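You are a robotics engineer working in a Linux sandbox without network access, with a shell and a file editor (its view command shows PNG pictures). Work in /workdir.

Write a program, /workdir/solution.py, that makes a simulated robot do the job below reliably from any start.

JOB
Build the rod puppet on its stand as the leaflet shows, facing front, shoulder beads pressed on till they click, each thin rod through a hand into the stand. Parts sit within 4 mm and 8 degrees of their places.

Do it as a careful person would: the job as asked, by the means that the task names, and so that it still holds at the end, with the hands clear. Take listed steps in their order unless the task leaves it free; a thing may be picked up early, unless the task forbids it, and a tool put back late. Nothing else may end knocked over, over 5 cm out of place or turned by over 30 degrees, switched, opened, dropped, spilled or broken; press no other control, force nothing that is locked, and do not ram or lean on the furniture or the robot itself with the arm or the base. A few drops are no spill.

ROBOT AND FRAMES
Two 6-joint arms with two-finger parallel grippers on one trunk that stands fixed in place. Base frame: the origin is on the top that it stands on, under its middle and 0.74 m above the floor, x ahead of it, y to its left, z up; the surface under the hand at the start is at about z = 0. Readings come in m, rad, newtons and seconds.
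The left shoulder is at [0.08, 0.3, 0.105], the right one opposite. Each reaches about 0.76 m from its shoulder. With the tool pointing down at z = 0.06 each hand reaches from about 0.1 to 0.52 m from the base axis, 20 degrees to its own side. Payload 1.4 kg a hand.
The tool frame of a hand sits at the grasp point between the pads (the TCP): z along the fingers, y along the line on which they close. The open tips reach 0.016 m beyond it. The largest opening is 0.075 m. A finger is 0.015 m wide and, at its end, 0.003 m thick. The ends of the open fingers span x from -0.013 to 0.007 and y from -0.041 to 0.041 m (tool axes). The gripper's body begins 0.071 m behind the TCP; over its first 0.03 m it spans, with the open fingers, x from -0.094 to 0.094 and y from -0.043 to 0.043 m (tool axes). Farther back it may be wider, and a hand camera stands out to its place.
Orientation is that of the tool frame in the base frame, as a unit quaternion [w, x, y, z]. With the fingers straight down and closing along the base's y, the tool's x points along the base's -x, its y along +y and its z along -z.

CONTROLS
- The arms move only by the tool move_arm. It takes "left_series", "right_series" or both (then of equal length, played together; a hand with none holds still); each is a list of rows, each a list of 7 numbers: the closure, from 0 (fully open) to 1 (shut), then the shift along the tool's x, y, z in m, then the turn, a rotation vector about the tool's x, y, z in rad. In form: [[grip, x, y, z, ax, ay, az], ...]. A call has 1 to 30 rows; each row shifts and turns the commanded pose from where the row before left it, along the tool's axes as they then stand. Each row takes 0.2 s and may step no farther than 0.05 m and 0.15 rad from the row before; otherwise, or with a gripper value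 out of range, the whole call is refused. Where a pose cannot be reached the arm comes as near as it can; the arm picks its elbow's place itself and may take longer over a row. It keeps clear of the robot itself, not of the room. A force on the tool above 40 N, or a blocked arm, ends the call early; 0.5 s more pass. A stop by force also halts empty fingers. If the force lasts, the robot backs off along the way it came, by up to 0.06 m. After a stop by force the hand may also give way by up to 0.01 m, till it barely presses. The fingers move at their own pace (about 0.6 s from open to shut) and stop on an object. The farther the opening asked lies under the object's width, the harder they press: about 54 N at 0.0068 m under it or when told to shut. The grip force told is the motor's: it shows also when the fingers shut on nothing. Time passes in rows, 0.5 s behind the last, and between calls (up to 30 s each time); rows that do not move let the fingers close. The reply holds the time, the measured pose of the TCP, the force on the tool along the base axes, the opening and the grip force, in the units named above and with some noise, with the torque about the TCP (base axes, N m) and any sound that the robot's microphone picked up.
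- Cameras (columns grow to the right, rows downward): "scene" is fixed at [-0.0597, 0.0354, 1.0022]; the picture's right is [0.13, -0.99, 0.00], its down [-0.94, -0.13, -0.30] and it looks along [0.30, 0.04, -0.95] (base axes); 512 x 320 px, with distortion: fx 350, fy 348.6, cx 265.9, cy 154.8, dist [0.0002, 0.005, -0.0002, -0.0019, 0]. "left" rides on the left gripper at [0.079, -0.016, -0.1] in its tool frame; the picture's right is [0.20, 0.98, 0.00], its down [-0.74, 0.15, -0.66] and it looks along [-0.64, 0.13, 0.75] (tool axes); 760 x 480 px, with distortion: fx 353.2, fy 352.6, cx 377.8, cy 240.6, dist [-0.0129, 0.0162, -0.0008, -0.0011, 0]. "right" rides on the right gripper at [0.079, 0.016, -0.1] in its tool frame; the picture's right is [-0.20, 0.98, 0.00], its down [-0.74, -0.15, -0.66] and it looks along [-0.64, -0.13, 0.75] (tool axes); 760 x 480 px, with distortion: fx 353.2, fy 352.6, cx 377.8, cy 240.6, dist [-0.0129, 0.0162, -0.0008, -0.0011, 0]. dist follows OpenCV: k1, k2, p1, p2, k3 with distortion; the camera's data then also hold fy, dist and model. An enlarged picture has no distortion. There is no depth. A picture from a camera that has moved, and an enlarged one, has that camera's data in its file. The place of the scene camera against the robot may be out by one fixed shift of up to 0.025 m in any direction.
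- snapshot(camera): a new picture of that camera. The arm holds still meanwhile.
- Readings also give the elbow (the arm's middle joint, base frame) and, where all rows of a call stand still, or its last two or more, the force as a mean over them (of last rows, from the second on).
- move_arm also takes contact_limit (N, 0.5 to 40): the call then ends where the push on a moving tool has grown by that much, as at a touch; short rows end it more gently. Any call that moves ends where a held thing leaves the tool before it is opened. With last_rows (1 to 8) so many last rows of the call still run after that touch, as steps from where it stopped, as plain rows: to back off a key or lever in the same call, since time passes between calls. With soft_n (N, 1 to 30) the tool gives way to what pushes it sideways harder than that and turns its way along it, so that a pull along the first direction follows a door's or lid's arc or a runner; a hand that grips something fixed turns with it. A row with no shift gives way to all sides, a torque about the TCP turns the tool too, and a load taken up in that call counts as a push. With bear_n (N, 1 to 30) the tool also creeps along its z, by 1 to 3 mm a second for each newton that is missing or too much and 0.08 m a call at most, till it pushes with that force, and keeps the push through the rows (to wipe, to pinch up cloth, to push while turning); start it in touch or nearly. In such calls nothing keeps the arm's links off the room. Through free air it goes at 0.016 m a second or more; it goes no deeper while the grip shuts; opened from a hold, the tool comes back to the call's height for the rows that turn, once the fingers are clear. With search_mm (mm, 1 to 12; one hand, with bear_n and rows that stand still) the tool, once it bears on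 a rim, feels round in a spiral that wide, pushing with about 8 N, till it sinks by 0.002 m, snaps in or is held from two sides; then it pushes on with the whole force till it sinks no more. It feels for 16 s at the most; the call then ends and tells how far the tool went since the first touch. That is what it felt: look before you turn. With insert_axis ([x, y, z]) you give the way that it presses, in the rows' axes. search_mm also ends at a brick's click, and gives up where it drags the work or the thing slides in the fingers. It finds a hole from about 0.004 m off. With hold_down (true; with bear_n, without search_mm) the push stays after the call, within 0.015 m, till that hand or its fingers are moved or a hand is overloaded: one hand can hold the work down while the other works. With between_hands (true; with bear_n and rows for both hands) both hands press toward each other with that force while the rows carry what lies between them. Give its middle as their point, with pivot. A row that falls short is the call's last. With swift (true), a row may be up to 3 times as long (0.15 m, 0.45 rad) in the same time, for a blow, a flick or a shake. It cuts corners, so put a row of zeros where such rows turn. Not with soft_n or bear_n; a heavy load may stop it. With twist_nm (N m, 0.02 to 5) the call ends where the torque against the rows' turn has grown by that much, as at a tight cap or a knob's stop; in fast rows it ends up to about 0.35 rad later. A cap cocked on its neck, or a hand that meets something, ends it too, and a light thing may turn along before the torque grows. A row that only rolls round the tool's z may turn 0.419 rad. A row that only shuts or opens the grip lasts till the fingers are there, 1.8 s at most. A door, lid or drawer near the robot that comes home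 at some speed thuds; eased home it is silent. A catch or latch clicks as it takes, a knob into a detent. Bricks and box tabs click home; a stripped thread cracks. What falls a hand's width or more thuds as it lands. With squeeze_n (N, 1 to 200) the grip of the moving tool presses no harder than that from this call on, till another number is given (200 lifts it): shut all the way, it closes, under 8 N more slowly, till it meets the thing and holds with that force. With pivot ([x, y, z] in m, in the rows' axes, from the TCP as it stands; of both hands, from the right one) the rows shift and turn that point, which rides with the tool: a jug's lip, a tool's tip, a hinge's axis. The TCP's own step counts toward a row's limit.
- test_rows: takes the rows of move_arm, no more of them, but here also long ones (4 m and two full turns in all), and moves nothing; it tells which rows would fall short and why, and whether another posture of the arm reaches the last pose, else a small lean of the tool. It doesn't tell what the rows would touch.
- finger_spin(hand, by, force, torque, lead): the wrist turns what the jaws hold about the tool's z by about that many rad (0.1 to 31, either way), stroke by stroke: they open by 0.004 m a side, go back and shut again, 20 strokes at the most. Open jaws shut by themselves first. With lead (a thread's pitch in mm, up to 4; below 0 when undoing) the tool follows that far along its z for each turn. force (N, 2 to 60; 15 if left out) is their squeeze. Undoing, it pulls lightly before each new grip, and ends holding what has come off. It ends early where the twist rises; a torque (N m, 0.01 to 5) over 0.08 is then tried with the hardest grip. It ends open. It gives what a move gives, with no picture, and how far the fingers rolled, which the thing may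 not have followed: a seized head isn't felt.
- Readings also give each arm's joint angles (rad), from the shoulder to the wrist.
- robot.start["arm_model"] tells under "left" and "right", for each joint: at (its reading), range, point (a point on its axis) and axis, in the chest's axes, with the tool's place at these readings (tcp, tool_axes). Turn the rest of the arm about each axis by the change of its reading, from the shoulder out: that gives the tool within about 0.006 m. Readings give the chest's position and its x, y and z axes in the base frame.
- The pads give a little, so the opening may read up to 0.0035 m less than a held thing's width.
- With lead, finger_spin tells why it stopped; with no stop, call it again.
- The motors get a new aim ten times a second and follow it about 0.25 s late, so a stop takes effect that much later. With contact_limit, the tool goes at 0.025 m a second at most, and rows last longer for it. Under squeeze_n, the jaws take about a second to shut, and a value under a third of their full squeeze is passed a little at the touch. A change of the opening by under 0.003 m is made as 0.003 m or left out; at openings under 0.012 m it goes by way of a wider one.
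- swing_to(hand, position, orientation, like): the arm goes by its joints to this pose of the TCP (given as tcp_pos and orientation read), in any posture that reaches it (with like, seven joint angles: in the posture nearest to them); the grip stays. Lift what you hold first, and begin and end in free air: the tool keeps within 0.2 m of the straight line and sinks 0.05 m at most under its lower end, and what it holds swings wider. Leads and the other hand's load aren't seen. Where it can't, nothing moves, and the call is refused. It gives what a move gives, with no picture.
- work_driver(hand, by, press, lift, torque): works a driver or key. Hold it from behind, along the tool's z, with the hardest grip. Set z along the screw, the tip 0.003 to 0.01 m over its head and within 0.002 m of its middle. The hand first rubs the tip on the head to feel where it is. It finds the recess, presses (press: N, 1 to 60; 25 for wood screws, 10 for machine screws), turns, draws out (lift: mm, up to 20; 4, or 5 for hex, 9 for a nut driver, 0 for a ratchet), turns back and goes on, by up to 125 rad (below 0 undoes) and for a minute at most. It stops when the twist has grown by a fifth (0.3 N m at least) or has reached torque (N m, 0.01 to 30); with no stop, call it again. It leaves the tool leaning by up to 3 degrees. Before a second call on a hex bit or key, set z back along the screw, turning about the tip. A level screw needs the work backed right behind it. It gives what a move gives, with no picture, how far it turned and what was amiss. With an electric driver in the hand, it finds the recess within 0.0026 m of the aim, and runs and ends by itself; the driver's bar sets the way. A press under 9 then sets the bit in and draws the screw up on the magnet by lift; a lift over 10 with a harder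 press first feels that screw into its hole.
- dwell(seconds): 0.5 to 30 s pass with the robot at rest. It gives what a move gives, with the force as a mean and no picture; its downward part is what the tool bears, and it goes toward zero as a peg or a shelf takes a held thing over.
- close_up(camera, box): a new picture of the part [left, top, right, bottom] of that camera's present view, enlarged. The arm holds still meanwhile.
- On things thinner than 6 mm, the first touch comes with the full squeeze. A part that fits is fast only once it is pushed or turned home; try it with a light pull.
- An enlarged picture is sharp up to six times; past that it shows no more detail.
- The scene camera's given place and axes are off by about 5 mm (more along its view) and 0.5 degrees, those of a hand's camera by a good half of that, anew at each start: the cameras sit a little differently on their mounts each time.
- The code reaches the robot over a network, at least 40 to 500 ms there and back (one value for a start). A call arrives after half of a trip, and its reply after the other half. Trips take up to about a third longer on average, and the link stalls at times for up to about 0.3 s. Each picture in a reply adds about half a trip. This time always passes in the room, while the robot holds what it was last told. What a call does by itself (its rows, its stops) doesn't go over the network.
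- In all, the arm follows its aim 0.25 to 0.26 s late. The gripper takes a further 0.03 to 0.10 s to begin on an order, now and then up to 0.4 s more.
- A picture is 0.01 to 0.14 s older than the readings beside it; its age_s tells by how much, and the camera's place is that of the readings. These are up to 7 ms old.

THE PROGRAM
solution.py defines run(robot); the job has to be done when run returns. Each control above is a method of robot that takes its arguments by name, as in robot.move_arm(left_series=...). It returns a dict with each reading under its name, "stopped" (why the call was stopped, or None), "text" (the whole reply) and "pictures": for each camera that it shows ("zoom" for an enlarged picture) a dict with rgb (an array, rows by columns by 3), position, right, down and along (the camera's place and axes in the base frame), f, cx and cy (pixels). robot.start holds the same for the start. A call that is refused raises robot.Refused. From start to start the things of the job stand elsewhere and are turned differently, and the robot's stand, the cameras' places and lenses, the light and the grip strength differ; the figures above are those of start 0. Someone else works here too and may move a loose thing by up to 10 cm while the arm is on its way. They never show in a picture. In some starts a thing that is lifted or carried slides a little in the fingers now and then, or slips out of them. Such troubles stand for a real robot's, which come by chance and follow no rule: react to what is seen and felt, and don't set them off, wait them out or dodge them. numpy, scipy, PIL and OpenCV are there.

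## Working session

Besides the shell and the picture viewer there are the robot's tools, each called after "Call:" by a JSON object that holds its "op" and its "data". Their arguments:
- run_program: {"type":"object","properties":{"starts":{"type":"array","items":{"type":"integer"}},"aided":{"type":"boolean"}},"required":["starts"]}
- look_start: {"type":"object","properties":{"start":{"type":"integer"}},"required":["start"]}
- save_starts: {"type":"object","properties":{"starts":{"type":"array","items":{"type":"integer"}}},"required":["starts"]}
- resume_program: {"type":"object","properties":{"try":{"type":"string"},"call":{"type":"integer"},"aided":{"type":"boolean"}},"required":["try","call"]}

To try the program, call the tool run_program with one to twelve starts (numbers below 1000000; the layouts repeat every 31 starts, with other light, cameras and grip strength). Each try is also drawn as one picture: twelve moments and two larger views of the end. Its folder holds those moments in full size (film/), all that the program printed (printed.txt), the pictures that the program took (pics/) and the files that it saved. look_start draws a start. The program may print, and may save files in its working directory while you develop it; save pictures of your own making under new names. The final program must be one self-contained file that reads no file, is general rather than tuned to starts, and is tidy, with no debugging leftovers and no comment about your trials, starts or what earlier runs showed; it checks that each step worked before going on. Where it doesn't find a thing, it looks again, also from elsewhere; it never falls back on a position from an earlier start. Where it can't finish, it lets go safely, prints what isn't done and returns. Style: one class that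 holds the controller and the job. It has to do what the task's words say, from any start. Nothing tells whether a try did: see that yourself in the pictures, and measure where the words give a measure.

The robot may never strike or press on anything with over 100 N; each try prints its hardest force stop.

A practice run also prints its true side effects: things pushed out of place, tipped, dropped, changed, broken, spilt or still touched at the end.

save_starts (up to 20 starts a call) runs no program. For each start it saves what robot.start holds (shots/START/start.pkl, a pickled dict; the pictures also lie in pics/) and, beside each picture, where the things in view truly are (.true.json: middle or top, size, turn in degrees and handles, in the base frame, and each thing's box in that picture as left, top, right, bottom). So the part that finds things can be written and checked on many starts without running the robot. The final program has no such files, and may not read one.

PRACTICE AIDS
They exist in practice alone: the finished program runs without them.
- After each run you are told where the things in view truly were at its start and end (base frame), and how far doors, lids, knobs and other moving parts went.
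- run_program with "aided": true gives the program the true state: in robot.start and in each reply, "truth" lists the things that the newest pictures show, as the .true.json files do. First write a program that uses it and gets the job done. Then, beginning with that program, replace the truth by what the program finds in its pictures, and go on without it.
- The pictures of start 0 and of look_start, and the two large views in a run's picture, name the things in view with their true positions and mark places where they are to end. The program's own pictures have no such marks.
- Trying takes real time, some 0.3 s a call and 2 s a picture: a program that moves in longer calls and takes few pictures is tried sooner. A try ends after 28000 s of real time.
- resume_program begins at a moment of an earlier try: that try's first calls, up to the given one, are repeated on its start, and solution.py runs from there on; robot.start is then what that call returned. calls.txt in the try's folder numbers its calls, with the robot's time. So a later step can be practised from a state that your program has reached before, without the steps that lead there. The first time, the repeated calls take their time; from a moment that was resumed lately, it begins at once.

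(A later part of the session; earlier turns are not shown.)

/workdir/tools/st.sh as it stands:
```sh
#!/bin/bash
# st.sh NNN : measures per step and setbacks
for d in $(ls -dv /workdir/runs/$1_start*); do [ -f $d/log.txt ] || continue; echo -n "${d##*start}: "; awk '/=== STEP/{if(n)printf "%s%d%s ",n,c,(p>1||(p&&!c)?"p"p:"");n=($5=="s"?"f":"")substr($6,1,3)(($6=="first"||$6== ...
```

Call:
{"op": "run_program", "data": {"starts": [31,32,33,65,35,36,38,39,40,44,41,45], "aided": true}}

```text
start 31: the program ran to its end; ended at 1325 s after 761 calls; force stops 0; side effects: none; picture: runs/022_start31/film.png
truly, at the start (base frame, m): thick main rod middle [0.392, -0.166, 0.101], turned -99.0 degrees; batik puppet skirt middle [0.185, 0.06, 0.039], turned -83.0 degrees; red sash ring middle [0.247, 0.126, 0.007], turned 142.0 degrees; green puppet torso middle [0.341, 0.271, 0.027], turned -53.0 degrees; blue collar middle [0.241, 0.307, 0.006], turned -45.0 degrees; white-faced puppet head middle [0.334, 0.16, 0.036], turned 126.0 degrees; gold puppet crown middle [0.393, 0.372, 0.021], turned 37.0 degrees; red-cuffed puppet arm middle [0.117, -0.109, 0.054], turned -64.0 degrees; thin hand rod middle [0.379, -0.243, 0.07], turned -99.0 degrees; blue-cuffed puppet arm middle [0.157, -0.192, 0.054], turned -64.0 degrees; thin hand rod middle [0.368, -0.312, 0.07], turned -99.0 degrees; red shoulder bead middle [0.26, -0.335, 0.008], turned -99.0 degrees; red shoulder bead middle [0.298, -0.358, 0.008], turned 131.0 degrees; rod holder middle [0.375, -0.239, 0.013], turned -99.0 degrees; red paint tin middle [0.604, -0.388, 0.025], turned -99.0 degrees; white paint tin middle [0.568, -0.449, 0.025], turned -59.0 degrees
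truly, at the end (base frame, m): batik puppet skirt middle [0.345, 0.019, 0.065], turned -12.0 degrees; red sash ring middle [0.345, 0.019, 0.111], turned 83.0 degrees; green puppet torso middle [0.346, 0.019, 0.144], turned -98.0 degrees; blue collar middle [0.346, 0.019, 0.174], turned -163.0 degrees; white-faced puppet head middle [0.348, 0.019, 0.216], turned -97.0 degrees; gold puppet crown middle [0.345, 0.02, 0.261], turned -30.0 degrees; red-cuffed puppet arm middle [0.329, 0.058, 0.133], turned -100.0 degrees; thin hand rod middle [0.308, 0.065, 0.07], turned -110.0 degrees; blue-cuffed puppet arm middle [0.319, -0.013, 0.133], turned -98.0 degrees; thin hand rod middle [0.296, -0.013, 0.07], turned -60.0 degrees; red shoulder bead middle [0.342, -0.009, 0.171], turned -91.0 degrees; red shoulder bead middle [0.35, 0.048, 0.171], turned 148.0 degrees; rod holder middle [0.375, -0.239, 0.013], turned -99.0 degrees; arm holder middle [0.146, -0.146, 0.042], turned -63.0 degrees
done

start 32: the program ran to its end; ended at 1344 s after 735 calls; force stops 0; side effects: none; picture: runs/022_start32/film.png
truly, at the start (base frame, m): thick main rod middle [0.393, -0.419, 0.101], turned -87.0 degrees; batik puppet skirt middle [0.485, -0.005, 0.039], turned 92.0 degrees; red sash ring middle [0.212, -0.173, 0.007], turned -98.0 degrees; green puppet torso middle [0.335, 0.24, 0.027], turned 10.0 degrees; blue collar middle [0.332, -0.042, 0.006], turned -80.0 degrees; white-faced puppet head middle [0.51, 0.157, 0.036], turned -52.0 degrees; gold puppet crown middle [0.419, -0.053, 0.021], turned -26.0 degrees; red-cuffed puppet arm middle [0.203, -0.394, 0.054], turned -137.0 degrees; thin hand rod middle [0.391, -0.489, 0.07], turned -90.0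 degrees; blue-cuffed puppet arm middle [0.136, -0.457, 0.054], turned -137.0 degrees; thin hand rod middle [0.391, -0.559, 0.07], turned -90.0 degrees; red shoulder bead middle [0.226, -0.464, 0.008], turned -73.0 degrees; red shoulder bead middle [0.173, -0.576, 0.008], turned -114.0 degrees; arm holder middle [0.176, -0.432, 0.042], turned -137.0 degrees; rod holder middle [0.386, -0.487, 0.013], turned -90.0 degrees; folded yellow t-shirt middle [0.374, 0.649, 0.031], turned -98.0 degrees
truly, at the end (base frame, m): batik puppet skirt middle [0.345, -0.194, 0.065], turned 113.0 degrees; red sash ring middle [0.345, -0.194, 0.111], turned -81.0 degrees; green puppet torso middle [0.345, -0.193, 0.144], turned -101.0 degrees; blue collar middle [0.345, -0.194, 0.174], turned -101.0 degrees; white-faced puppet head middle [0.348, -0.194, 0.216], turned -99.0 degrees; gold puppet crown middle [0.346, -0.194, 0.261], turned -15.0 degrees; red-cuffed puppet arm middle [0.331, -0.154, 0.133], turned -102.0 degrees; blue-cuffed puppet arm middle [0.317, -0.226, 0.133], turned -97.0 degrees; red shoulder bead middle [0.34, -0.222, 0.171], turned -13.0 degrees; arm holder middle [0.177, -0.434, 0.042], turned -137.0 degrees; rod holder middle [0.387, -0.487, 0.013], turned -90.0 degrees; folded yellow t-shirt middle [0.374, 0.649, 0.031], turned -98.0 degrees; folded yellow t-shirt middle [0.382, 0.649, 0.01], turned -101.0 degrees
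done

start 33: the program ran to its end; ended at 1462 s after 778 calls; force stops 0; side effects: none; picture: runs/022_start33/film.png
truly, at the start (base frame, m): thick main rod middle [0.349, -0.426, 0.101], turned -93.0 degrees; batik puppet skirt middle [0.462, -0.041, 0.039], turned 58.0 degrees; red sash ring middle [0.108, -0.129, 0.007], turned 180.0 degrees; green puppet torso middle [0.379, 0.084, 0.027], turned 42.0 degrees; blue collar middle [0.204, 0.017, 0.006], turned -155.0 degrees; white-faced puppet head middle [0.246, 0.227, 0.036], turned -52.0 degrees; gold puppet crown middle [0.339, 0.177, 0.021], turned -7.0 degrees; red-cuffed puppet arm middle [0.15, -0.35, 0.054], turned -105.0 degrees; thin hand rod middle [0.345, -0.504, 0.07], turned -93.0 degrees; blue-cuffed puppet arm middle [0.126, -0.438, 0.054], turned -106.0 degrees; thin hand rod middle [0.342, -0.573, 0.07], turned -93.0 degrees; red shoulder bead middle [0.121, -0.592, 0.008], turned -29.0 degrees; red shoulder bead middle [0.237, -0.584, 0.008], turned -133.0 degrees; arm holder middle [0.147, -0.397, 0.042], turned -106.0 degrees; rod holder middle [0.34, -0.501, 0.013], turned -93.0 degrees; folded yellow t-shirt middle [0.374, 0.649, 0.031], turned -98.0 degrees
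truly, at the end (base frame, m): batik puppet skirt middle [0.346, -0.194, 0.065], turned 13.0 degrees; red sash ring middle [0.346, -0.194, 0.111], turned 56.0 degrees; green puppet torso middle [0.346, -0.194, 0.144], turned -99.0 degrees; blue collar middle [0.346, -0.194, 0.174], turned 176.0 degrees; white-faced puppet head middle [0.349, -0.195, 0.216], turned -99.0 degrees; gold puppet crown middle [0.346, -0.195, 0.261], turned -46.0 degrees; red-cuffed puppet arm middle [0.331, -0.155, 0.133], turned -102.0 degrees; thin hand rod middle [0.309, -0.147, 0.07], turned -60.0 degrees; blue-cuffed puppet arm middle [0.319, -0.227, 0.133], turned -96.0 degrees; thin hand rod middle [0.296, -0.227, 0.07], turned -39.0 degrees; red shoulder bead middle [0.342, -0.223, 0.171], turned 87.0 degrees; red shoulder bead middle [0.351, -0.165, 0.171], turned -8.0 degrees; arm holder middle [0.148, -0.398, 0.042], turned -106.0 degrees; rod holder middle [0.34, -0.501, 0.013], turned -93.0 degrees; folded yellow t-shirt middle [0.374, 0.649, 0.031], turned -98.0 degrees; folded yellow t-shirt middle [0.382, 0.649, 0.01], turned -101.0 degrees
done

start 65: the program ran to its end; ended at 1331 s after 673 calls; force stops 0; side effects: none; picture: runs/022_start65/film.png
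truly, at the start (base frame, m): thick main rod middle [0.427, -0.06, 0.101], turned -99.0 degrees; batik puppet skirt middle [0.442, 0.297, 0.039], turned 144.0 degrees; red sash ring middle [0.259, 0.256, 0.007], turned 62.0 degrees; green puppet torso middle [0.466, 0.526, 0.027], turned -64.0 degrees; blue collar middle [0.236, 0.172, 0.006], turned 169.0 degrees; white-faced puppet head middle [0.35, 0.237, 0.036], turned 156.0 degrees; gold puppet crown middle [0.277, 0.494, 0.021], turned -99.0 degrees; red-cuffed puppet arm middle [0.248, -0.023, 0.054], turned -89.0 degrees; thin hand rod middle [0.415, -0.137, 0.07], turned -99.0 degrees; blue-cuffed puppet arm middle [0.249, -0.115, 0.054], turned -90.0 degrees; thin hand rod middle [0.404, -0.206, 0.07], turned -99.0 degrees; rod holder middle [0.41, -0.133, 0.013], turned -99.0 degrees; white paint tin middle [0.604, -0.343, 0.025], turned -59.0 degrees; red paint tin middle [0.639, -0.282, 0.025], turned -99.0 degrees; arm holder middle [0.258, -0.069, 0.042], turned -90.0 degrees; puppet leaflet middle [0.656, 0.08, 0.133], turned -99.0 degrees
truly, at the end (base frame, m): batik puppet skirt middle [0.38, 0.124, 0.065], turned 124.0 degrees; red sash ring middle [0.381, 0.124, 0.111], turned -16.0 degrees; green puppet torso middle [0.381, 0.124, 0.144], turned -101.0 degrees; blue collar middle [0.381, 0.124, 0.174], turned -134.0 degrees; white-faced puppet head middle [0.383, 0.124, 0.216], turned -103.0 degrees; gold puppet crown middle [0.38, 0.124, 0.261], turned -132.0 degrees; red-cuffed puppet arm middle [0.367, 0.165, 0.133], turned -106.0 degrees; thin hand rod middle [0.345, 0.173, 0.07], turned -79.0 degrees; blue-cuffed puppet arm middle [0.353, 0.092, 0.132], turned -98.0 degrees;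 thin hand rod middle [0.33, 0.092, 0.07], turned -70.0 degrees; red shoulder bead middle [0.386, 0.152, 0.171], turned 64.0 degrees; red shoulder bead middle [0.375, 0.095, 0.171], turned 93.0 degrees; arm holder middle [0.258, -0.069, 0.042], turned -89.0 degrees; rod holder middle [0.41, -0.133, 0.013], turned -99.0 degrees
done

start 35: the program ran to its end; ended at 734 s after 420 calls; force stops 0; side effects: none; picture: runs/022_start35/film.png
truly, at the start (base frame, m): thick main rod middle [0.381, -0.271, 0.101], turned -90.0 degrees; batik puppet skirt middle [0.239, 0.214, 0.039], turned 86.0 degrees; red sash ring middle [0.122, 0.047, 0.007], turned 10.0 degrees; green puppet torso middle [0.257, 0.388, 0.027], turned -61.0 degrees; blue collar middle [0.172, -0.04, 0.006], turned -71.0 degrees; white-faced puppet head middle [0.226, 0.03, 0.036], turned -48.0 degrees; gold puppet crown middle [0.493, 0.196, 0.021], turned -71.0 degrees; red-cuffed puppet arm middle [0.222, -0.274, 0.054], turned -86.0 degrees; thin hand rod middle [0.382, -0.349, 0.07], turned -90.0 degrees; blue-cuffed puppet arm middle [0.229, -0.366, 0.054], turned -86.0 degrees; thin hand rod middle [0.383, -0.419, 0.07], turned -90.0 degrees; rod holder middle [0.377, -0.346, 0.013], turned -90.0 degrees; arm holder middle [0.235, -0.32, 0.042], turned -86.0 degrees; red paint tin middle [0.604, -0.459, 0.025], turned -99.0 degrees; puppet leaflet middle [0.621, -0.097, 0.133], turned -99.0 degrees; white paint tin middle [0.568, -0.52, 0.025], turned -59.0 degrees
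truly, at the end (base frame, m): thick main rod middle [0.346, -0.052, 0.101], turned -46.0 degrees; batik puppet skirt middle [0.346, -0.052, 0.065], turned 85.0 degrees; red sash ring middle [0.347, -0.052, 0.111], turned -60.0 degrees; green puppet torso middle [0.346, -0.053, 0.145], turned -103.0 degrees; blue collar middle [0.172, -0.04, 0.006], turned -71.0 degrees; white-faced puppet head middle [0.226, 0.03, 0.036], turned -48.0 degrees; gold puppet crown middle [0.493, 0.196, 0.021], turned -71.0 degrees; red-cuffed puppet arm middle [0.333, -0.013, 0.133], turned -103.0 degrees; thin hand rod middle [0.382, -0.349, 0.07], turned -90.0 degrees; blue-cuffed puppet arm middle [0.318, -0.084, 0.133], turned -99.0 degrees; thin hand rod middle [0.383, -0.419, 0.07], turned -90.0 degrees; red shoulder bead middle [0.036, -0.432, 0.008], turned -114.0 degrees; arm holder middle [0.236, -0.32, 0.042], turned -86.0 degrees; rod holder middle [0.377, -0.346, 0.013], turned -90.0 degrees
['first bead'] NameError("name 'name' is not defined")

start 36: the program ran to its end; ended at 1141 s after 678 calls; force stops 0; side effects: none; picture: runs/022_start36/film.png
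truly, at the start (base frame, m): thick main rod middle [0.499, -0.148, 0.101], turned -65.0 degrees; batik puppet skirt middle [0.22, 0.08, 0.039], turned -76.0 degrees; red sash ring middle [0.211, -0.088, 0.007], turned -105.0 degrees; green puppet torso middle [0.311, 0.204, 0.027], turned 80.0 degrees; blue collar middle [0.253, -0.202, 0.006], turned -145.0 degrees; white-faced puppet head middle [0.177, 0.179, 0.036], turned -15.0 degrees; gold puppet crown middle [0.038, 0.138, 0.021], turned 169.0 degrees; red-cuffed puppet arm middle [0.412, -0.267, 0.054], turned -83.0 degrees; thin hand rod middle [0.533, -0.218, 0.07], turned -65.0 degrees; blue-cuffed puppet arm middle [0.423, -0.358, 0.054], turned -84.0 degrees; thin hand rod middle [0.563, -0.282, 0.07], turned -65.0 degrees; red shoulder bead middle [0.477, -0.469, 0.008], turned -62.0 degrees; arm holder middle [0.426, -0.311, 0.042], turned -83.0 degrees; rod holder middle [0.527, -0.218, 0.013], turned -65.0 degrees; puppet leaflet middle [0.558, 0.12, 0.133], turned -54.0 degrees; white paint tin middle [0.82, -0.216, 0.025], turned -14.0 degrees
truly, at the end (base frame, m): batik puppet skirt middle [0.331, -0.043, 0.065], turned -100.0 degrees; red sash ring middle [0.331, -0.043, 0.111], turned -59.0 degrees; green puppet torso middle [0.33, -0.043, 0.144], turned -54.0 degrees; blue collar middle [0.33, -0.043, 0.174], turned -38.0 degrees; white-faced puppet head middle [0.332, -0.042, 0.216], turned -53.0 degrees; gold puppet crown middle [0.33, -0.043, 0.261], turned -86.0 degrees; red-cuffed puppet arm middle [0.291, -0.025, 0.133], turned -58.0 degrees; thin hand rod middle [0.271, -0.035, 0.07], turned -54.0 degrees; blue-cuffed puppet arm middle [0.335, -0.085, 0.133], turned -51.0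 degrees; thin hand rod middle [0.318, -0.102, 0.07], turned -24.0 degrees; red shoulder bead middle [0.347, -0.066, 0.171], turned 8.0 degrees; red shoulder bead middle [0.313, -0.02, 0.171], turned -45.0 degrees; arm holder middle [0.428, -0.311, 0.042], turned -83.0 degrees
done

start 38: the program ran to its end; ended at 1205 s after 700 calls; force stops 0; side effects: none; picture: runs/022_start38/film.png
truly, at the start (base frame, m): thick main rod middle [0.412, -0.214, 0.101], turned -115.0 degrees; batik puppet skirt middle [0.392, 0.186, 0.039], turned -54.0 degrees; red sash ring middle [0.202, 0.312, 0.007], turned 126.0 degrees; green puppet torso middle [0.485, 0.353, 0.027], turned 44.0 degrees; blue collar middle [0.273, 0.36, 0.006], turned 137.0 degrees; white-faced puppet head middle [0.323, 0.464, 0.036], turned -127.0 degrees; gold puppet crown middle [0.296, 0.227, 0.021], turned -95.0 degrees; red-cuffed puppet arm middle [0.117, -0.146, 0.054], turned -65.0 degrees; thin hand rod middle [0.379, -0.285, 0.07], turned -115.0 degrees; blue-cuffed puppet arm middle [0.156, -0.23, 0.054], turned -65.0 degrees; thin hand rod middle [0.35, -0.348, 0.07], turned -115.0 degrees; rod holder middle [0.376, -0.28, 0.013], turned -115.0 degrees; red paint tin middle [0.604, -0.388, 0.025], turned -99.0 degrees; white paint tin middle [0.568, -0.449, 0.025], turned -59.0 degrees; arm holder middle [0.145, -0.184, 0.042], turned -65.0 degrees; puppet leaflet middle [0.621, -0.026, 0.133], turned -99.0 degrees
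truly, at the end (base frame, m): batik puppet skirt middle [0.345, 0.019, 0.065], turned -54.0 degrees; red sash ring middle [0.345, 0.019, 0.111], turned 15.0 degrees; green puppet torso middle [0.344, 0.019, 0.144], turned -100.0 degrees; blue collar middle [0.345, 0.018, 0.174], turned 137.0 degrees; white-faced puppet head middle [0.347, 0.019, 0.216], turned -100.0 degrees; gold puppet crown middle [0.344, 0.019, 0.261], turned -64.0 degrees; red-cuffed puppet arm middle [0.33, 0.059, 0.132], turned -102.0 degrees; thin hand rod middle [0.308, 0.066, 0.07], turned -79.0 degrees; blue-cuffed puppet arm middle [0.317, -0.013, 0.133], turned -96.0 degrees; thin hand rod middle [0.294, -0.013, 0.07], turned -60.0 degrees; red shoulder bead middle [0.35, 0.048, 0.171], turned -138.0 degrees; red shoulder bead middle [0.339, -0.009, 0.171], turned -155.0 degrees; arm holder middle [0.145, -0.184, 0.042], turned -65.0 degrees; rod holder middle [0.376, -0.28, 0.013], turned -115.0 degrees; white paint tin middle [0.568, -0.449, 0.025], turned -59.0 degrees
done

start 39: the program ran to its end; ended at 938 s after 573 calls; force stops 0; side effects: none; picture: runs/022_start39/film.png
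truly, at the start (base frame, m): thick main rod middle [0.454, -0.16, 0.101], turned -130.0 degrees; batik puppet skirt middle [0.362, 0.204, 0.039], turned 63.0 degrees; red sash ring middle [0.294, 0.29, 0.007], turned -8.0 degrees; green puppet torso middle [0.178, 0.423, 0.027], turned 67.0 degrees; blue collar middle [0.49, 0.289, 0.006], turned 69.0 degrees; white-faced puppet head middle [0.236, 0.19, 0.036], turned -101.0 degrees; gold puppet crown middle [0.529, 0.484, 0.021], turned -121.0 degrees; red-cuffed puppet arm middle [0.16, -0.111, 0.054], turned -75.0 degrees; thin hand rod middle [0.405, -0.22, 0.07], turned -130.0 degrees; blue-cuffed puppet arm middle [0.183, -0.2, 0.054], turned -76.0 degrees; thin hand rod middle [0.36, -0.274, 0.07], turned -130.0 degrees; red shoulder bead middle [0.269, -0.246, 0.008], turned -103.0 degrees; red shoulder bead middle [0.238, -0.372, 0.008], turned -140.0 degrees; rod holder middle [0.402, -0.215, 0.013], turned -130.0 degrees; white paint tin middle [0.604, -0.414, 0.025], turned -59.0 degrees; red paint tin middle [0.639, -0.353, 0.025], turned -99.0 degrees
truly, at the end (base frame, m): thick main rod middle [0.381, 0.054, 0.101], turned -113.0 degrees; batik puppet skirt middle [0.382, 0.054, 0.065], turned 81.0 degrees; red sash ring middle [0.382, 0.054, 0.111], turned 17.0 degrees; green puppet torso middle [0.381, 0.054, 0.145], turned -99.0 degrees; blue collar middle [0.49, 0.289, 0.006], turned 69.0 degrees; white-faced puppet head middle [0.236, 0.19, 0.036], turned -101.0 degrees; gold puppet crown middle [0.529, 0.484, 0.021], turned -121.0 degrees; red-cuffed puppet arm middle [0.365, 0.094, 0.133], turned -102.0 degrees; thin hand rod middle [0.405, -0.22, 0.07], turned -130.0 degrees;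 blue-cuffed puppet arm middle [0.355, 0.017, 0.133], turned -87.0 degrees; thin hand rod middle [0.36, -0.274, 0.07], turned -130.0 degrees; red shoulder bead middle [0.376, 0.026, 0.171], turned -116.0 degrees; red shoulder bead middle [0.385, 0.083, 0.171], turned -96.0 degrees; arm holder middle [0.179, -0.154, 0.042], turned -76.0 degrees; puppet leaflet middle [0.656, 0.009, 0.133], turned -99.0 degrees; rod holder middle [0.402, -0.215, 0.013], turned -130.0 degrees
['second bead'] NameError("name 'name' is not defined")

start 40: the program ran to its end; ended at 540 s after 306 calls; force stops 0; side effects: puppet arm0 is still touched; picture: runs/022_start40/film.png
truly, at the start (base frame, m): thick main rod middle [0.511, -0.245, 0.101], turned -57.0 degrees; batik puppet skirt middle [0.252, 0.134, 0.039], turned 11.0 degrees; red sash ring middle [0.001, 0.149, 0.007], turned 91.0 degrees; green puppet torso middle [0.215, -0.205, 0.027], turned -23.0 degrees; blue collar middle [0.129, -0.115, 0.006], turned -30.0 degrees; white-faced puppet head middle [0.115, 0.02, 0.036], turned -112.0 degrees; gold puppet crown middle [0.179, 0.195, 0.021], turned -97.0 degrees; red-cuffed puppet arm middle [0.289, -0.4, 0.054], turned -22.0 degrees; thin hand rod middle [0.553, -0.311, 0.07], turned -57.0 degrees; blue-cuffed puppet arm middle [0.374, -0.435, 0.054], turned -22.0 degrees; thin hand rod middle [0.591, -0.369, 0.07], turned -57.0 degrees; red shoulder bead middle [0.456, -0.524, 0.008], turned 28.0 degrees; red shoulder bead middle [0.472, -0.486, 0.008], turned 41.0 degrees; arm holder middle [0.335, -0.409, 0.042], turned -22.0 degrees; rod holder middle [0.547, -0.311, 0.013], turned -57.0 degrees; puppet leaflet middle [0.558,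 0.02, 0.133], turned -54.0 degrees
truly, at the end (base frame, m): thick main rod middle [0.331, -0.144, 0.101], turned -30.0 degrees; batik puppet skirt middle [0.331, -0.143, 0.065], turned -63.0 degrees; red sash ring middle [0.331, -0.144, 0.111], turned 59.0 degrees; green puppet torso middle [0.332, -0.144, 0.145], turned -54.0 degrees; blue collar middle [0.129, -0.115, 0.006], turned -30.0 degrees; white-faced puppet head middle [0.115, 0.02, 0.036], turned -112.0 degrees; gold puppet crown middle [0.179, 0.195, 0.021], turned -97.0 degrees; red-cuffed puppet arm middle [0.291, -0.401, 0.095], turned -13.0 degrees; thin hand rod middle [0.553, -0.311, 0.07], turned -57.0 degrees; blue-cuffed puppet arm middle [0.373, -0.434, 0.055], turned -23.0 degrees; thin hand rod middle [0.591, -0.369, 0.07], turned -57.0 degrees; red shoulder bead middle [0.456, -0.524, 0.008], turned 28.0 degrees; red shoulder bead middle [0.472, -0.486, 0.008], turned 41.0 degrees; arm holder middle [0.335, -0.408, 0.042], turned -22.0 degrees; rod holder middle [0.547, -0.311, 0.013], turned -57.0 degrees
['torso'] Setback('the red arm cannot be fitted as it is held')

start 44: the program ran to its end; ended at 1316 s after 750 calls; force stops 0; side effects: none; picture: runs/022_start44/film.png
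truly, at the start (base frame, m): thick main rod middle [0.389, -0.198, 0.101], turned -96.0 degrees; batik puppet skirt middle [0.318, 0.193, 0.039], turned 135.0 degrees; red sash ring middle [0.137, 0.0, 0.007], turned -120.0 degrees; green puppet torso middle [0.208, 0.047, 0.027], turned 67.0 degrees; white-faced puppet head middle [0.408, 0.363, 0.036], turned -65.0 degrees; gold puppet crown middle [0.46, 0.205, 0.021], turned -69.0 degrees; red-cuffed puppet arm middle [0.14, -0.158, 0.054], turned -67.0 degrees; thin hand rod middle [0.382, -0.275, 0.07], turned -96.0 degrees; blue-cuffed puppet arm middle [0.175, -0.243, 0.054], turned -68.0 degrees; thin hand rod middle [0.375, -0.345, 0.07], turned -96.0 degrees; red shoulder bead middle [0.186, -0.34, 0.008], turned 101.0 degrees; red shoulder bead middle [0.215, -0.31, 0.008], turned -148.0 degrees; rod holder middle [0.377, -0.272, 0.013], turned -96.0 degrees; red paint tin middle [0.604, -0.388, 0.025], turned -99.0 degrees; arm holder middle [0.166, -0.197, 0.042], turned -68.0 degrees; puppet leaflet middle [0.621, -0.026, 0.133], turned -99.0 degrees
truly, at the end (base frame, m): batik puppet skirt middle [0.346, 0.018, 0.065], turned 155.0 degrees; red sash ring middle [0.346, 0.019, 0.111], turned -111.0 degrees; green puppet torso middle [0.347, 0.019, 0.144], turned -100.0 degrees; blue collar middle [0.347, 0.019, 0.174], turned -114.0 degrees; white-faced puppet head middle [0.35, 0.018, 0.216], turned -101.0 degrees; gold puppet crown middle [0.347, 0.019, 0.261], turned -109.0 degrees; red-cuffed puppet arm middle [0.332, 0.058, 0.133], turned -102.0 degrees; thin hand rod middle [0.31, 0.066, 0.07], turned -87.0 degrees; blue-cuffed puppet arm middle [0.319, -0.013, 0.133], turned -98.0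 degrees; thin hand rod middle [0.296, -0.013, 0.07], turned -49.0 degrees; red shoulder bead middle [0.352, 0.047, 0.171], turned 109.0 degrees; red shoulder bead middle [0.341, -0.01, 0.171], turned -151.0 degrees; arm holder middle [0.166, -0.196, 0.042], turned -68.0 degrees; rod holder middle [0.377, -0.272, 0.013], turned -96.0 degrees
done

start 41: the program ran to its end; ended at 1495 s after 707 calls; force stops 0; side effects: none; picture: runs/022_start41/film.png
truly, at the start (base frame, m): thick main rod middle [0.383, -0.278, 0.101], turned -100.0 degrees; batik puppet skirt middle [0.3, 0.109, 0.039], turned -116.0 degrees; red sash ring middle [0.202, 0.209, 0.007], turned -11.0 degrees; green puppet torso middle [0.581, 0.351, 0.027], turned 94.0 degrees; blue collar middle [0.443, 0.175, 0.006], turned 165.0 degrees; white-faced puppet head middle [0.192, -0.033, 0.036], turned -131.0 degrees; gold puppet crown middle [0.461, 0.328, 0.021], turned -31.0 degrees; red-cuffed puppet arm middle [0.25, -0.25, 0.054], turned -91.0 degrees; thin hand rod middle [0.37, -0.354, 0.07], turned -100.0 degrees; blue-cuffed puppet arm middle [0.249, -0.342, 0.054], turned -91.0 degrees; thin hand rod middle [0.358, -0.423, 0.07], turned -100.0 degrees; red shoulder bead middle [0.154, -0.428, 0.008], turned -98.0 degrees; red shoulder bead middle [0.108, -0.483, 0.008], turned 84.0 degrees; rod holder middle [0.365, -0.351, 0.013], turned -100.0 degrees; arm holder middle [0.259, -0.296, 0.042], turned -91.0 degrees; puppet leaflet middle [0.621, -0.097, 0.133], turned -99.0 degrees
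truly, at the end (base frame, m): batik puppet skirt middle [0.346, -0.052, 0.065], turned -105.0 degrees; red sash ring middle [0.346, -0.052, 0.111], turned 30.0 degrees; green puppet torso middle [0.346, -0.052, 0.144], turned -99.0 degrees; blue collar middle [0.346, -0.052, 0.174], turned 139.0 degrees; white-faced puppet head middle [0.348, -0.052, 0.216], turned -96.0 degrees; gold puppet crown middle [0.346, -0.052, 0.261], turned -79.0 degrees; red-cuffed puppet arm middle [0.33, -0.013, 0.133], turned -100.0 degrees; thin hand rod middle [0.308, -0.006, 0.07], turned -90.0 degrees; blue-cuffed puppet arm middle [0.318, -0.084, 0.133], turned -98.0 degrees; thin hand rod middle [0.296, -0.083, 0.07], turned -39.0 degrees; red shoulder bead middle [0.341, -0.081, 0.171], turned -53.0 degrees; red shoulder bead middle [0.351, -0.023, 0.171], turned -86.0 degrees; arm holder middle [0.26, -0.296, 0.042], turned -91.0 degrees; rod holder middle [0.366, -0.351, 0.013], turned -100.0 degrees
done

start 45: the program ran to its end; ended at 1391 s after 776 calls; force stops 0; side effects: none; picture: runs/022_start45/film.png
truly, at the start (base frame, m): thick main rod middle [0.407, -0.205, 0.101], turned -122.0 degrees; batik puppet skirt middle [0.171, 0.381, 0.039], turned 121.0 degrees; red sash ring middle [0.189, 0.127, 0.007], turned 172.0 degrees; green puppet torso middle [0.573, 0.329, 0.027], turned 45.0 degrees; blue collar middle [0.236, 0.215, 0.006], turned -115.0 degrees; white-faced puppet head middle [0.44, 0.242, 0.036], turned -139.0 degrees; gold puppet crown middle [0.341, 0.232, 0.021], turned -168.0 degrees; red-cuffed puppet arm middle [0.156, -0.085, 0.054], turned -102.0 degrees; thin hand rod middle [0.365, -0.271, 0.07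], turned -122.0 degrees; blue-cuffed puppet arm middle [0.136, -0.175, 0.054], turned -103.0 degrees; thin hand rod middle [0.328, -0.33, 0.07], turned -122.0 degrees; rod holder middle [0.362, -0.266, 0.013], turned -122.0 degrees; red paint tin middle [0.604, -0.388, 0.025], turned -99.0 degrees; white paint tin middle [0.568, -0.449, 0.025], turned -59.0 degrees; arm holder middle [0.155, -0.132, 0.042], turned -102.0 degrees; puppet leaflet middle [0.621, -0.026, 0.133], turned -99.0 degrees
truly, at the end (base frame, m): batik puppet skirt middle [0.346, 0.019, 0.065], turned -18.0 degrees; red sash ring middle [0.346, 0.019, 0.111], turned 122.0 degrees; green puppet torso middle [0.346, 0.019, 0.144], turned -99.0 degrees; blue collar middle [0.346, 0.019, 0.174], turned -66.0 degrees; white-faced puppet head middle [0.349, 0.019, 0.216], turned -99.0 degrees; gold puppet crown middle [0.347, 0.019, 0.261], turned 123.0 degrees; red-cuffed puppet arm middle [0.33, 0.057, 0.133], turned -98.0 degrees; thin hand rod middle [0.309, 0.065, 0.07], turned -81.0 degrees; blue-cuffed puppet arm middle [0.319, -0.013, 0.133], turned -98.0 degrees; red shoulder bead middle [0.351, 0.048, 0.171], turned 19.0 degrees; red shoulder bead middle [0.341, -0.009, 0.171], turned 51.0 degrees; rod holder middle [0.362, -0.266, 0.013], turned -122.0 degrees; arm holder middle [0.156, -0.133, 0.042], turned -102.0 degrees
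done
```

```bash
cd /workdir; tools/st.sh 022 12; grep -h END runs/022_*/log.txt | cut -c1-330
```

```text
31: mai4 ski2 sas2 tor2 red5 blu2 1b2 2b2 ftor0p1 col2 hea2p2 cro2 ftor0 1t6 2t4 1t0 2t0 hea0 cro0 end0 p0
32: mai2 ski1 sas2 tor2 red4 blu2 1b2 2b2 ftor0p1 col2 hea3 cro2 ftor0 1t4 2t4 1t0 2t0 hea0 cro0 end0 p0
 157 SETBACK pick Missing the sash is not where it was
 157 FORGET sash
33: mai2 ski3 sas2 tor3p2 red2 blu2p2 1b3 2b2 ftor0p1 col2 hea2 cro2 ftor0 1t4 2t5 1t0 2t0 hea0 cro0 end0 p0
35: mai2 ski2 sas2 tor2p2 red3 blu2 1b2 2b0 p0
 420 ERROR [('build', 2250), ('persist', 2232), ('add_part', 2208), ('fetch', 2196), ('pick', 1905)] NameError("name 'name' i
36: mai2 ski2 sas2 tor3 red2 blu2 1b2 2b3 ftor0 col2 hea2 cro2 ftor0 1t4 2t4 1t0 2t0 hea0 cro0 end0 p0
 499 SETBACK pick Missing the crown is not where it was
 499 FORGET crown
38: mai2 ski2 sas2 tor2 red4 blu2 1b2 2b2 ftor0p1 col2 hea2 cro2 ftor0 1t5 2t4 1t0 2t0 hea0 cro0 end0 p0
39: mai4 ski2 sas2 tor3p2 red8 blu2 1b3 2b2 ftor0p1 col0 p0
 486 STOPPED stopped in row 2 (right hand): the arm was blocked (hand on something outside); the commanded pose is now the me
 573 ERROR [('build', 2250), ('persist', 2232), ('add_part', 2208), ('fetch', 2196), ('pick', 1905)] NameError("name 'name' i
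40: mai2 ski2 sas2p2 tor2 red0 p1
 306 SETBACK persist Setback the red arm cannot be fitted as it is held
 306 ERROR [('build', 2250), ('persist', 2235), ('add_part', 2211), ('mount', 2118), ('cheapest', 1862)] Setback('the red arm
41: mai2 ski2 sas2 tor2p2 red2 blu2 1b2 2b2 ftor0 col2 hea3 cro3 ftor0 1t4p2 2t4 1t0 2t0 hea0 cro0 end0 p0
44: mai3 ski2 sas2 tor2p2 red5 blu2 1b2 2b2 ftor0p1 col2 hea2 cro2 ftor0 1t5 2t4 1t0 2t0 hea0 cro0 end0 p0
45: mai3 ski2p2 sas2 tor2 red2 blu2 1b2 2b2 ftor0 col2 hea2 cro2 ftor0p1 1t4 2t4 1t0p1 2t0 hea0p1 cro0 1t0 2t0 hea0 cro0 end0 p0
65: mai2 ski2 sas2 tor2 red3 blu2 1b2 2b4 ftor0 col2 hea2 cro2 ftor0 1t4 2t4 1t0 2t0 hea0 cro0 end0 p0
 761 1324 END 1 -1 1 2 rod-1(-1.9 1.4 z0 t0) rod+1(-2.3 -1.7 z0 t1)
 735 1344 END -2 -3 2 0 rod+1(-0.3 -1.4 z0 t1) rod-1(-1.6 -0.6 z0 t1)
 778 1462 END 0 -3 3 0 rod-1(-2.1 0.4 z0 t1) rod+1(-1.8 -0.6 z0 t2)
 678 1141 END 0 -4 3 1 rod-1(-2.2 -0.7 z0 t0) rod+1(-0.8 -0.9 z0 t1)
 700 1205 END -1 -3 3 -1 rod-1(-2.1 0.4 z0 t0) rod+1(-0.6 -1.4 z0 t0)
 707 1494 END 0 -1 1 3 rod-1(-1.3 1.5 z0 t1) rod+1(-1.5 -2.6 z0 t1)
 750 1316 END -1 -3 1 -2 rod-1(-3.0 -0.1 z0 t2) rod+1(-1.6 -1.9 z0 t1)
 776 1391 END 0 1 1 0 rod-1(-2.3 1.4 z0 t1) rod+1(-1.6 -1.6 z0 t1)
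 673 1331 END -2 -7 1 -4 rod-1(-3.1 -1.8 z0 t2) rod+1(-1.0 -1.5 z0 t0)
```

```bash
cd /workdir; cat tools/judge.py; cat tools/lg.sh; tools/lg.sh 022_start35 395 420; echo; tools/lg.sh 022_start39 545 575; echo; tools/lg.sh 022_start40 275 306
```

```text
"dev only: the truth of aided runs against the puppet's proper pose"
import numpy as np
def judge(truths,full=False):
    last={}
    for c,n,T in truths:
        names={t['name'] for t in T}
        for k in names:
            new=[t for t in T if t['name']==k]
            old=[o for o in last.get(k,[]) if all(np.linalg.norm(np.subtract(o['centre'],t['centre']))>.02 for t in new)]
            last[k]=(new+old)[:2 if('thin' in k or 'bead' in k) else 1]
    get=lambda w:[t for k,v in last.items() if w in k for t in v]
    if not get('leaflet'): return 'no leaflet'
    y0=get('leaflet')[0]['yaw'];w=lambda a:(a+180)%360-180
    out=' '.join('%d'%w(t['yaw']-y0) for k in('torso','red-cuffed','blue-cuffed','head') for t in get(k) if t['centre'][2]>.12)
    a=np.radians(y0-90);R=np.array([[np.cos(a),np.sin(a)],[-np.sin(a),np.cos(a)]])
    col=[t['centre'][:2] for k,z in(('skirt',.06),('main rod',0),('sash',.1)) for t in get(k) if t['centre'][2]>z]
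    if len(col)==3:
        c=np.mean(col,0)
        for t in get('thin'):
            p=R@(np.array(t['centre'][:2])-c)*1000
            if np.abs(p).max()<60: out+=' rod%+d(%.1f %.1f z%d t%d)'%(np.sign(p[1]),p[0]-46,p[1]-41*np.sign(p[1]),t['centre'][2]*1000-70,t['tilt'])
        if full:
            for k,z in(('main rod',101),('skirt',65),('sash',111),('torso',144),('red-cuffed',133),('blue-cuffed',133),('bead',171),('collar',174),('head',216),('crown',261)):
                for t in get(k):
                    d=np.linalg.norm(np.array(t['centre'][:2])-c)*1000-{'red-cuffed':42,'blue-cuffed':42,'bead':29,'head':2.5}.get(k,0)
                    if abs(t['centre'][2]*1000-z)>1.1 or abs(d)>2.5 or t['tilt']>3: out+=' !%s dz%d r%.0f t%d'%(k,t['centre'][2]*1000-z,d,t['tilt'])
    return out
#!/bin/bash
# lg.sh run from to : compact log
awk -v a=$2 -v b=$3 '$1+0>=a && $1+0<=b' /workdir/runs/$1/log.txt | cut -c1-4,10-190 | sed 's/ F (.*op.*//; s/-0\.0/0/g; s/\b0\.0\b/0/g' | tr -s ' ' | awk '{if($2=="carry"){$1="";$2="";printf " >%s",$0}else printf "\n%s",$0}' | tr -s ' '; echo

 398 TEXT heard: snap
 399 press True
 399 let go
 404 fit rs torso s43/515 d(0.1 -0.4 0.1) r(0.3 -0.2 -0.7)
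 404 fit rs red arm s77/356 d(0 -0.3 0.1) r(-0.7 -1.8 -0.8)
 404 fit rs bead s76/134 d(-0.4 0 -0.5) r(0.7 0.8 0)
 404 home first bead top (0 0) h 0 | yaws -3 -4 0 | true -4 -4 0
 404 === STEP a second bead cpu 96
 407 plan second bead right tilt -24 w14 cost 6.1 at(50 -445 -0) 
 411 fit r bead s85/95 d(0.3 0 0) r(0 0 0)
 415 fit r bead s88/88 d(0.1 -0.1 0.1) r(0 0 0)
 420 ERROR [('build', 2250), ('persist', 2232), ('add_part', 2208), ('fetch', 2196), ('pick', 1905)] NameError("name 'name' is not defined")


 547 fit r bead s71/92 d(0.1 -0.1 0.2) r(0 0.1 0)
 550 picked op 12.3 off (-1.3 0 -0.5) > 0.5 (-1.1 -0.4 0.3) > 0.5 (-0.8 0.3 -0.1)
 552 let go
 557 fit rs beaded torso s60/520 d(-0.4 0.3 0.8) r(0.4 -0.1 0.6)
 557 home torso top (0 0) h 0 yaw 0.6 | yaws 1 -3 13 | true 0 -3 12
 557 === STEP a collar cpu 144
 560 plan collar left tilt -35 w34 cost 5.0 at(500 280 -0) 
 564 fit l collar s70/222 d(-0.9 -0.1 0) r(0 0 0)
 568 fit l collar s68/231 d(0.3 -0.3 0) r(0 0 0)
 573 ERROR [('build', 2250), ('persist', 2232), ('add_part', 2208), ('fetch', 2196), ('pick', 1905)] NameError("name 'name' is not defined")

 > 0 (0.2 -0.1 2.6)
 275 let go
 283 fit lrr torso s68/591 d(0.1 0 0.5) r(0.1 -0.7 -0.1)
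 283 home torso top (0 0) h 0 yaw -0.1 | yaws -0 | true 0
 283 === STEP a red arm cpu 82
 286 plan red arm right tilt -53 w15 cost 7.4 at(293 -388 73) 
 290 fit r red arm s65/174 d(-0.8 1.9 0.2) r(-0.3 0.4 0.1)
 294 fit r red arm s61/201 d(-0.7 -0.4 0.7) r(0.1 0.5 1.0)
 296 picked op 14.3 off (0.9 0 -0.5)
 300 fit r red arm s73/260 d(-0.9 0 0.9) r(0 -0.3 7.8)
 300 fit r red arm s74/260 d(-1.9 -0.2 1.6) r(0 -0.7 8.1)
 301 fit r red arm s76/260 d(-0.5 -0.1 0.4) r(0.1 -0.5 8.0)
 302 fit r red arm s75/260 d(-0.2 -0.2 0.2) r(0 -0.6 8.0)
 303 fit r red arm s75/260 d(-0.1 -0.3 0) r(0 -0.6 8.0)
 304 fit r red arm s75/260 d(0 -0.3 0) r(0 -0.5 7.9)
 305 fit r red arm s75/260 d(0 -0.3 0) r(0 -0.6 8.0)
 306 fit r red arm s75/260 d(0 -0.4 0) r(0 -0.5 7.9)
 306 SETBACK persist Setback the red arm cannot be fitted as it is held
 306 ERROR [('build', 2250), ('persist', 2235), ('add_part', 2211), ('mount', 2118), ('cheapest', 1862)] Setback('the red arm cannot be fitted as it is held')
```

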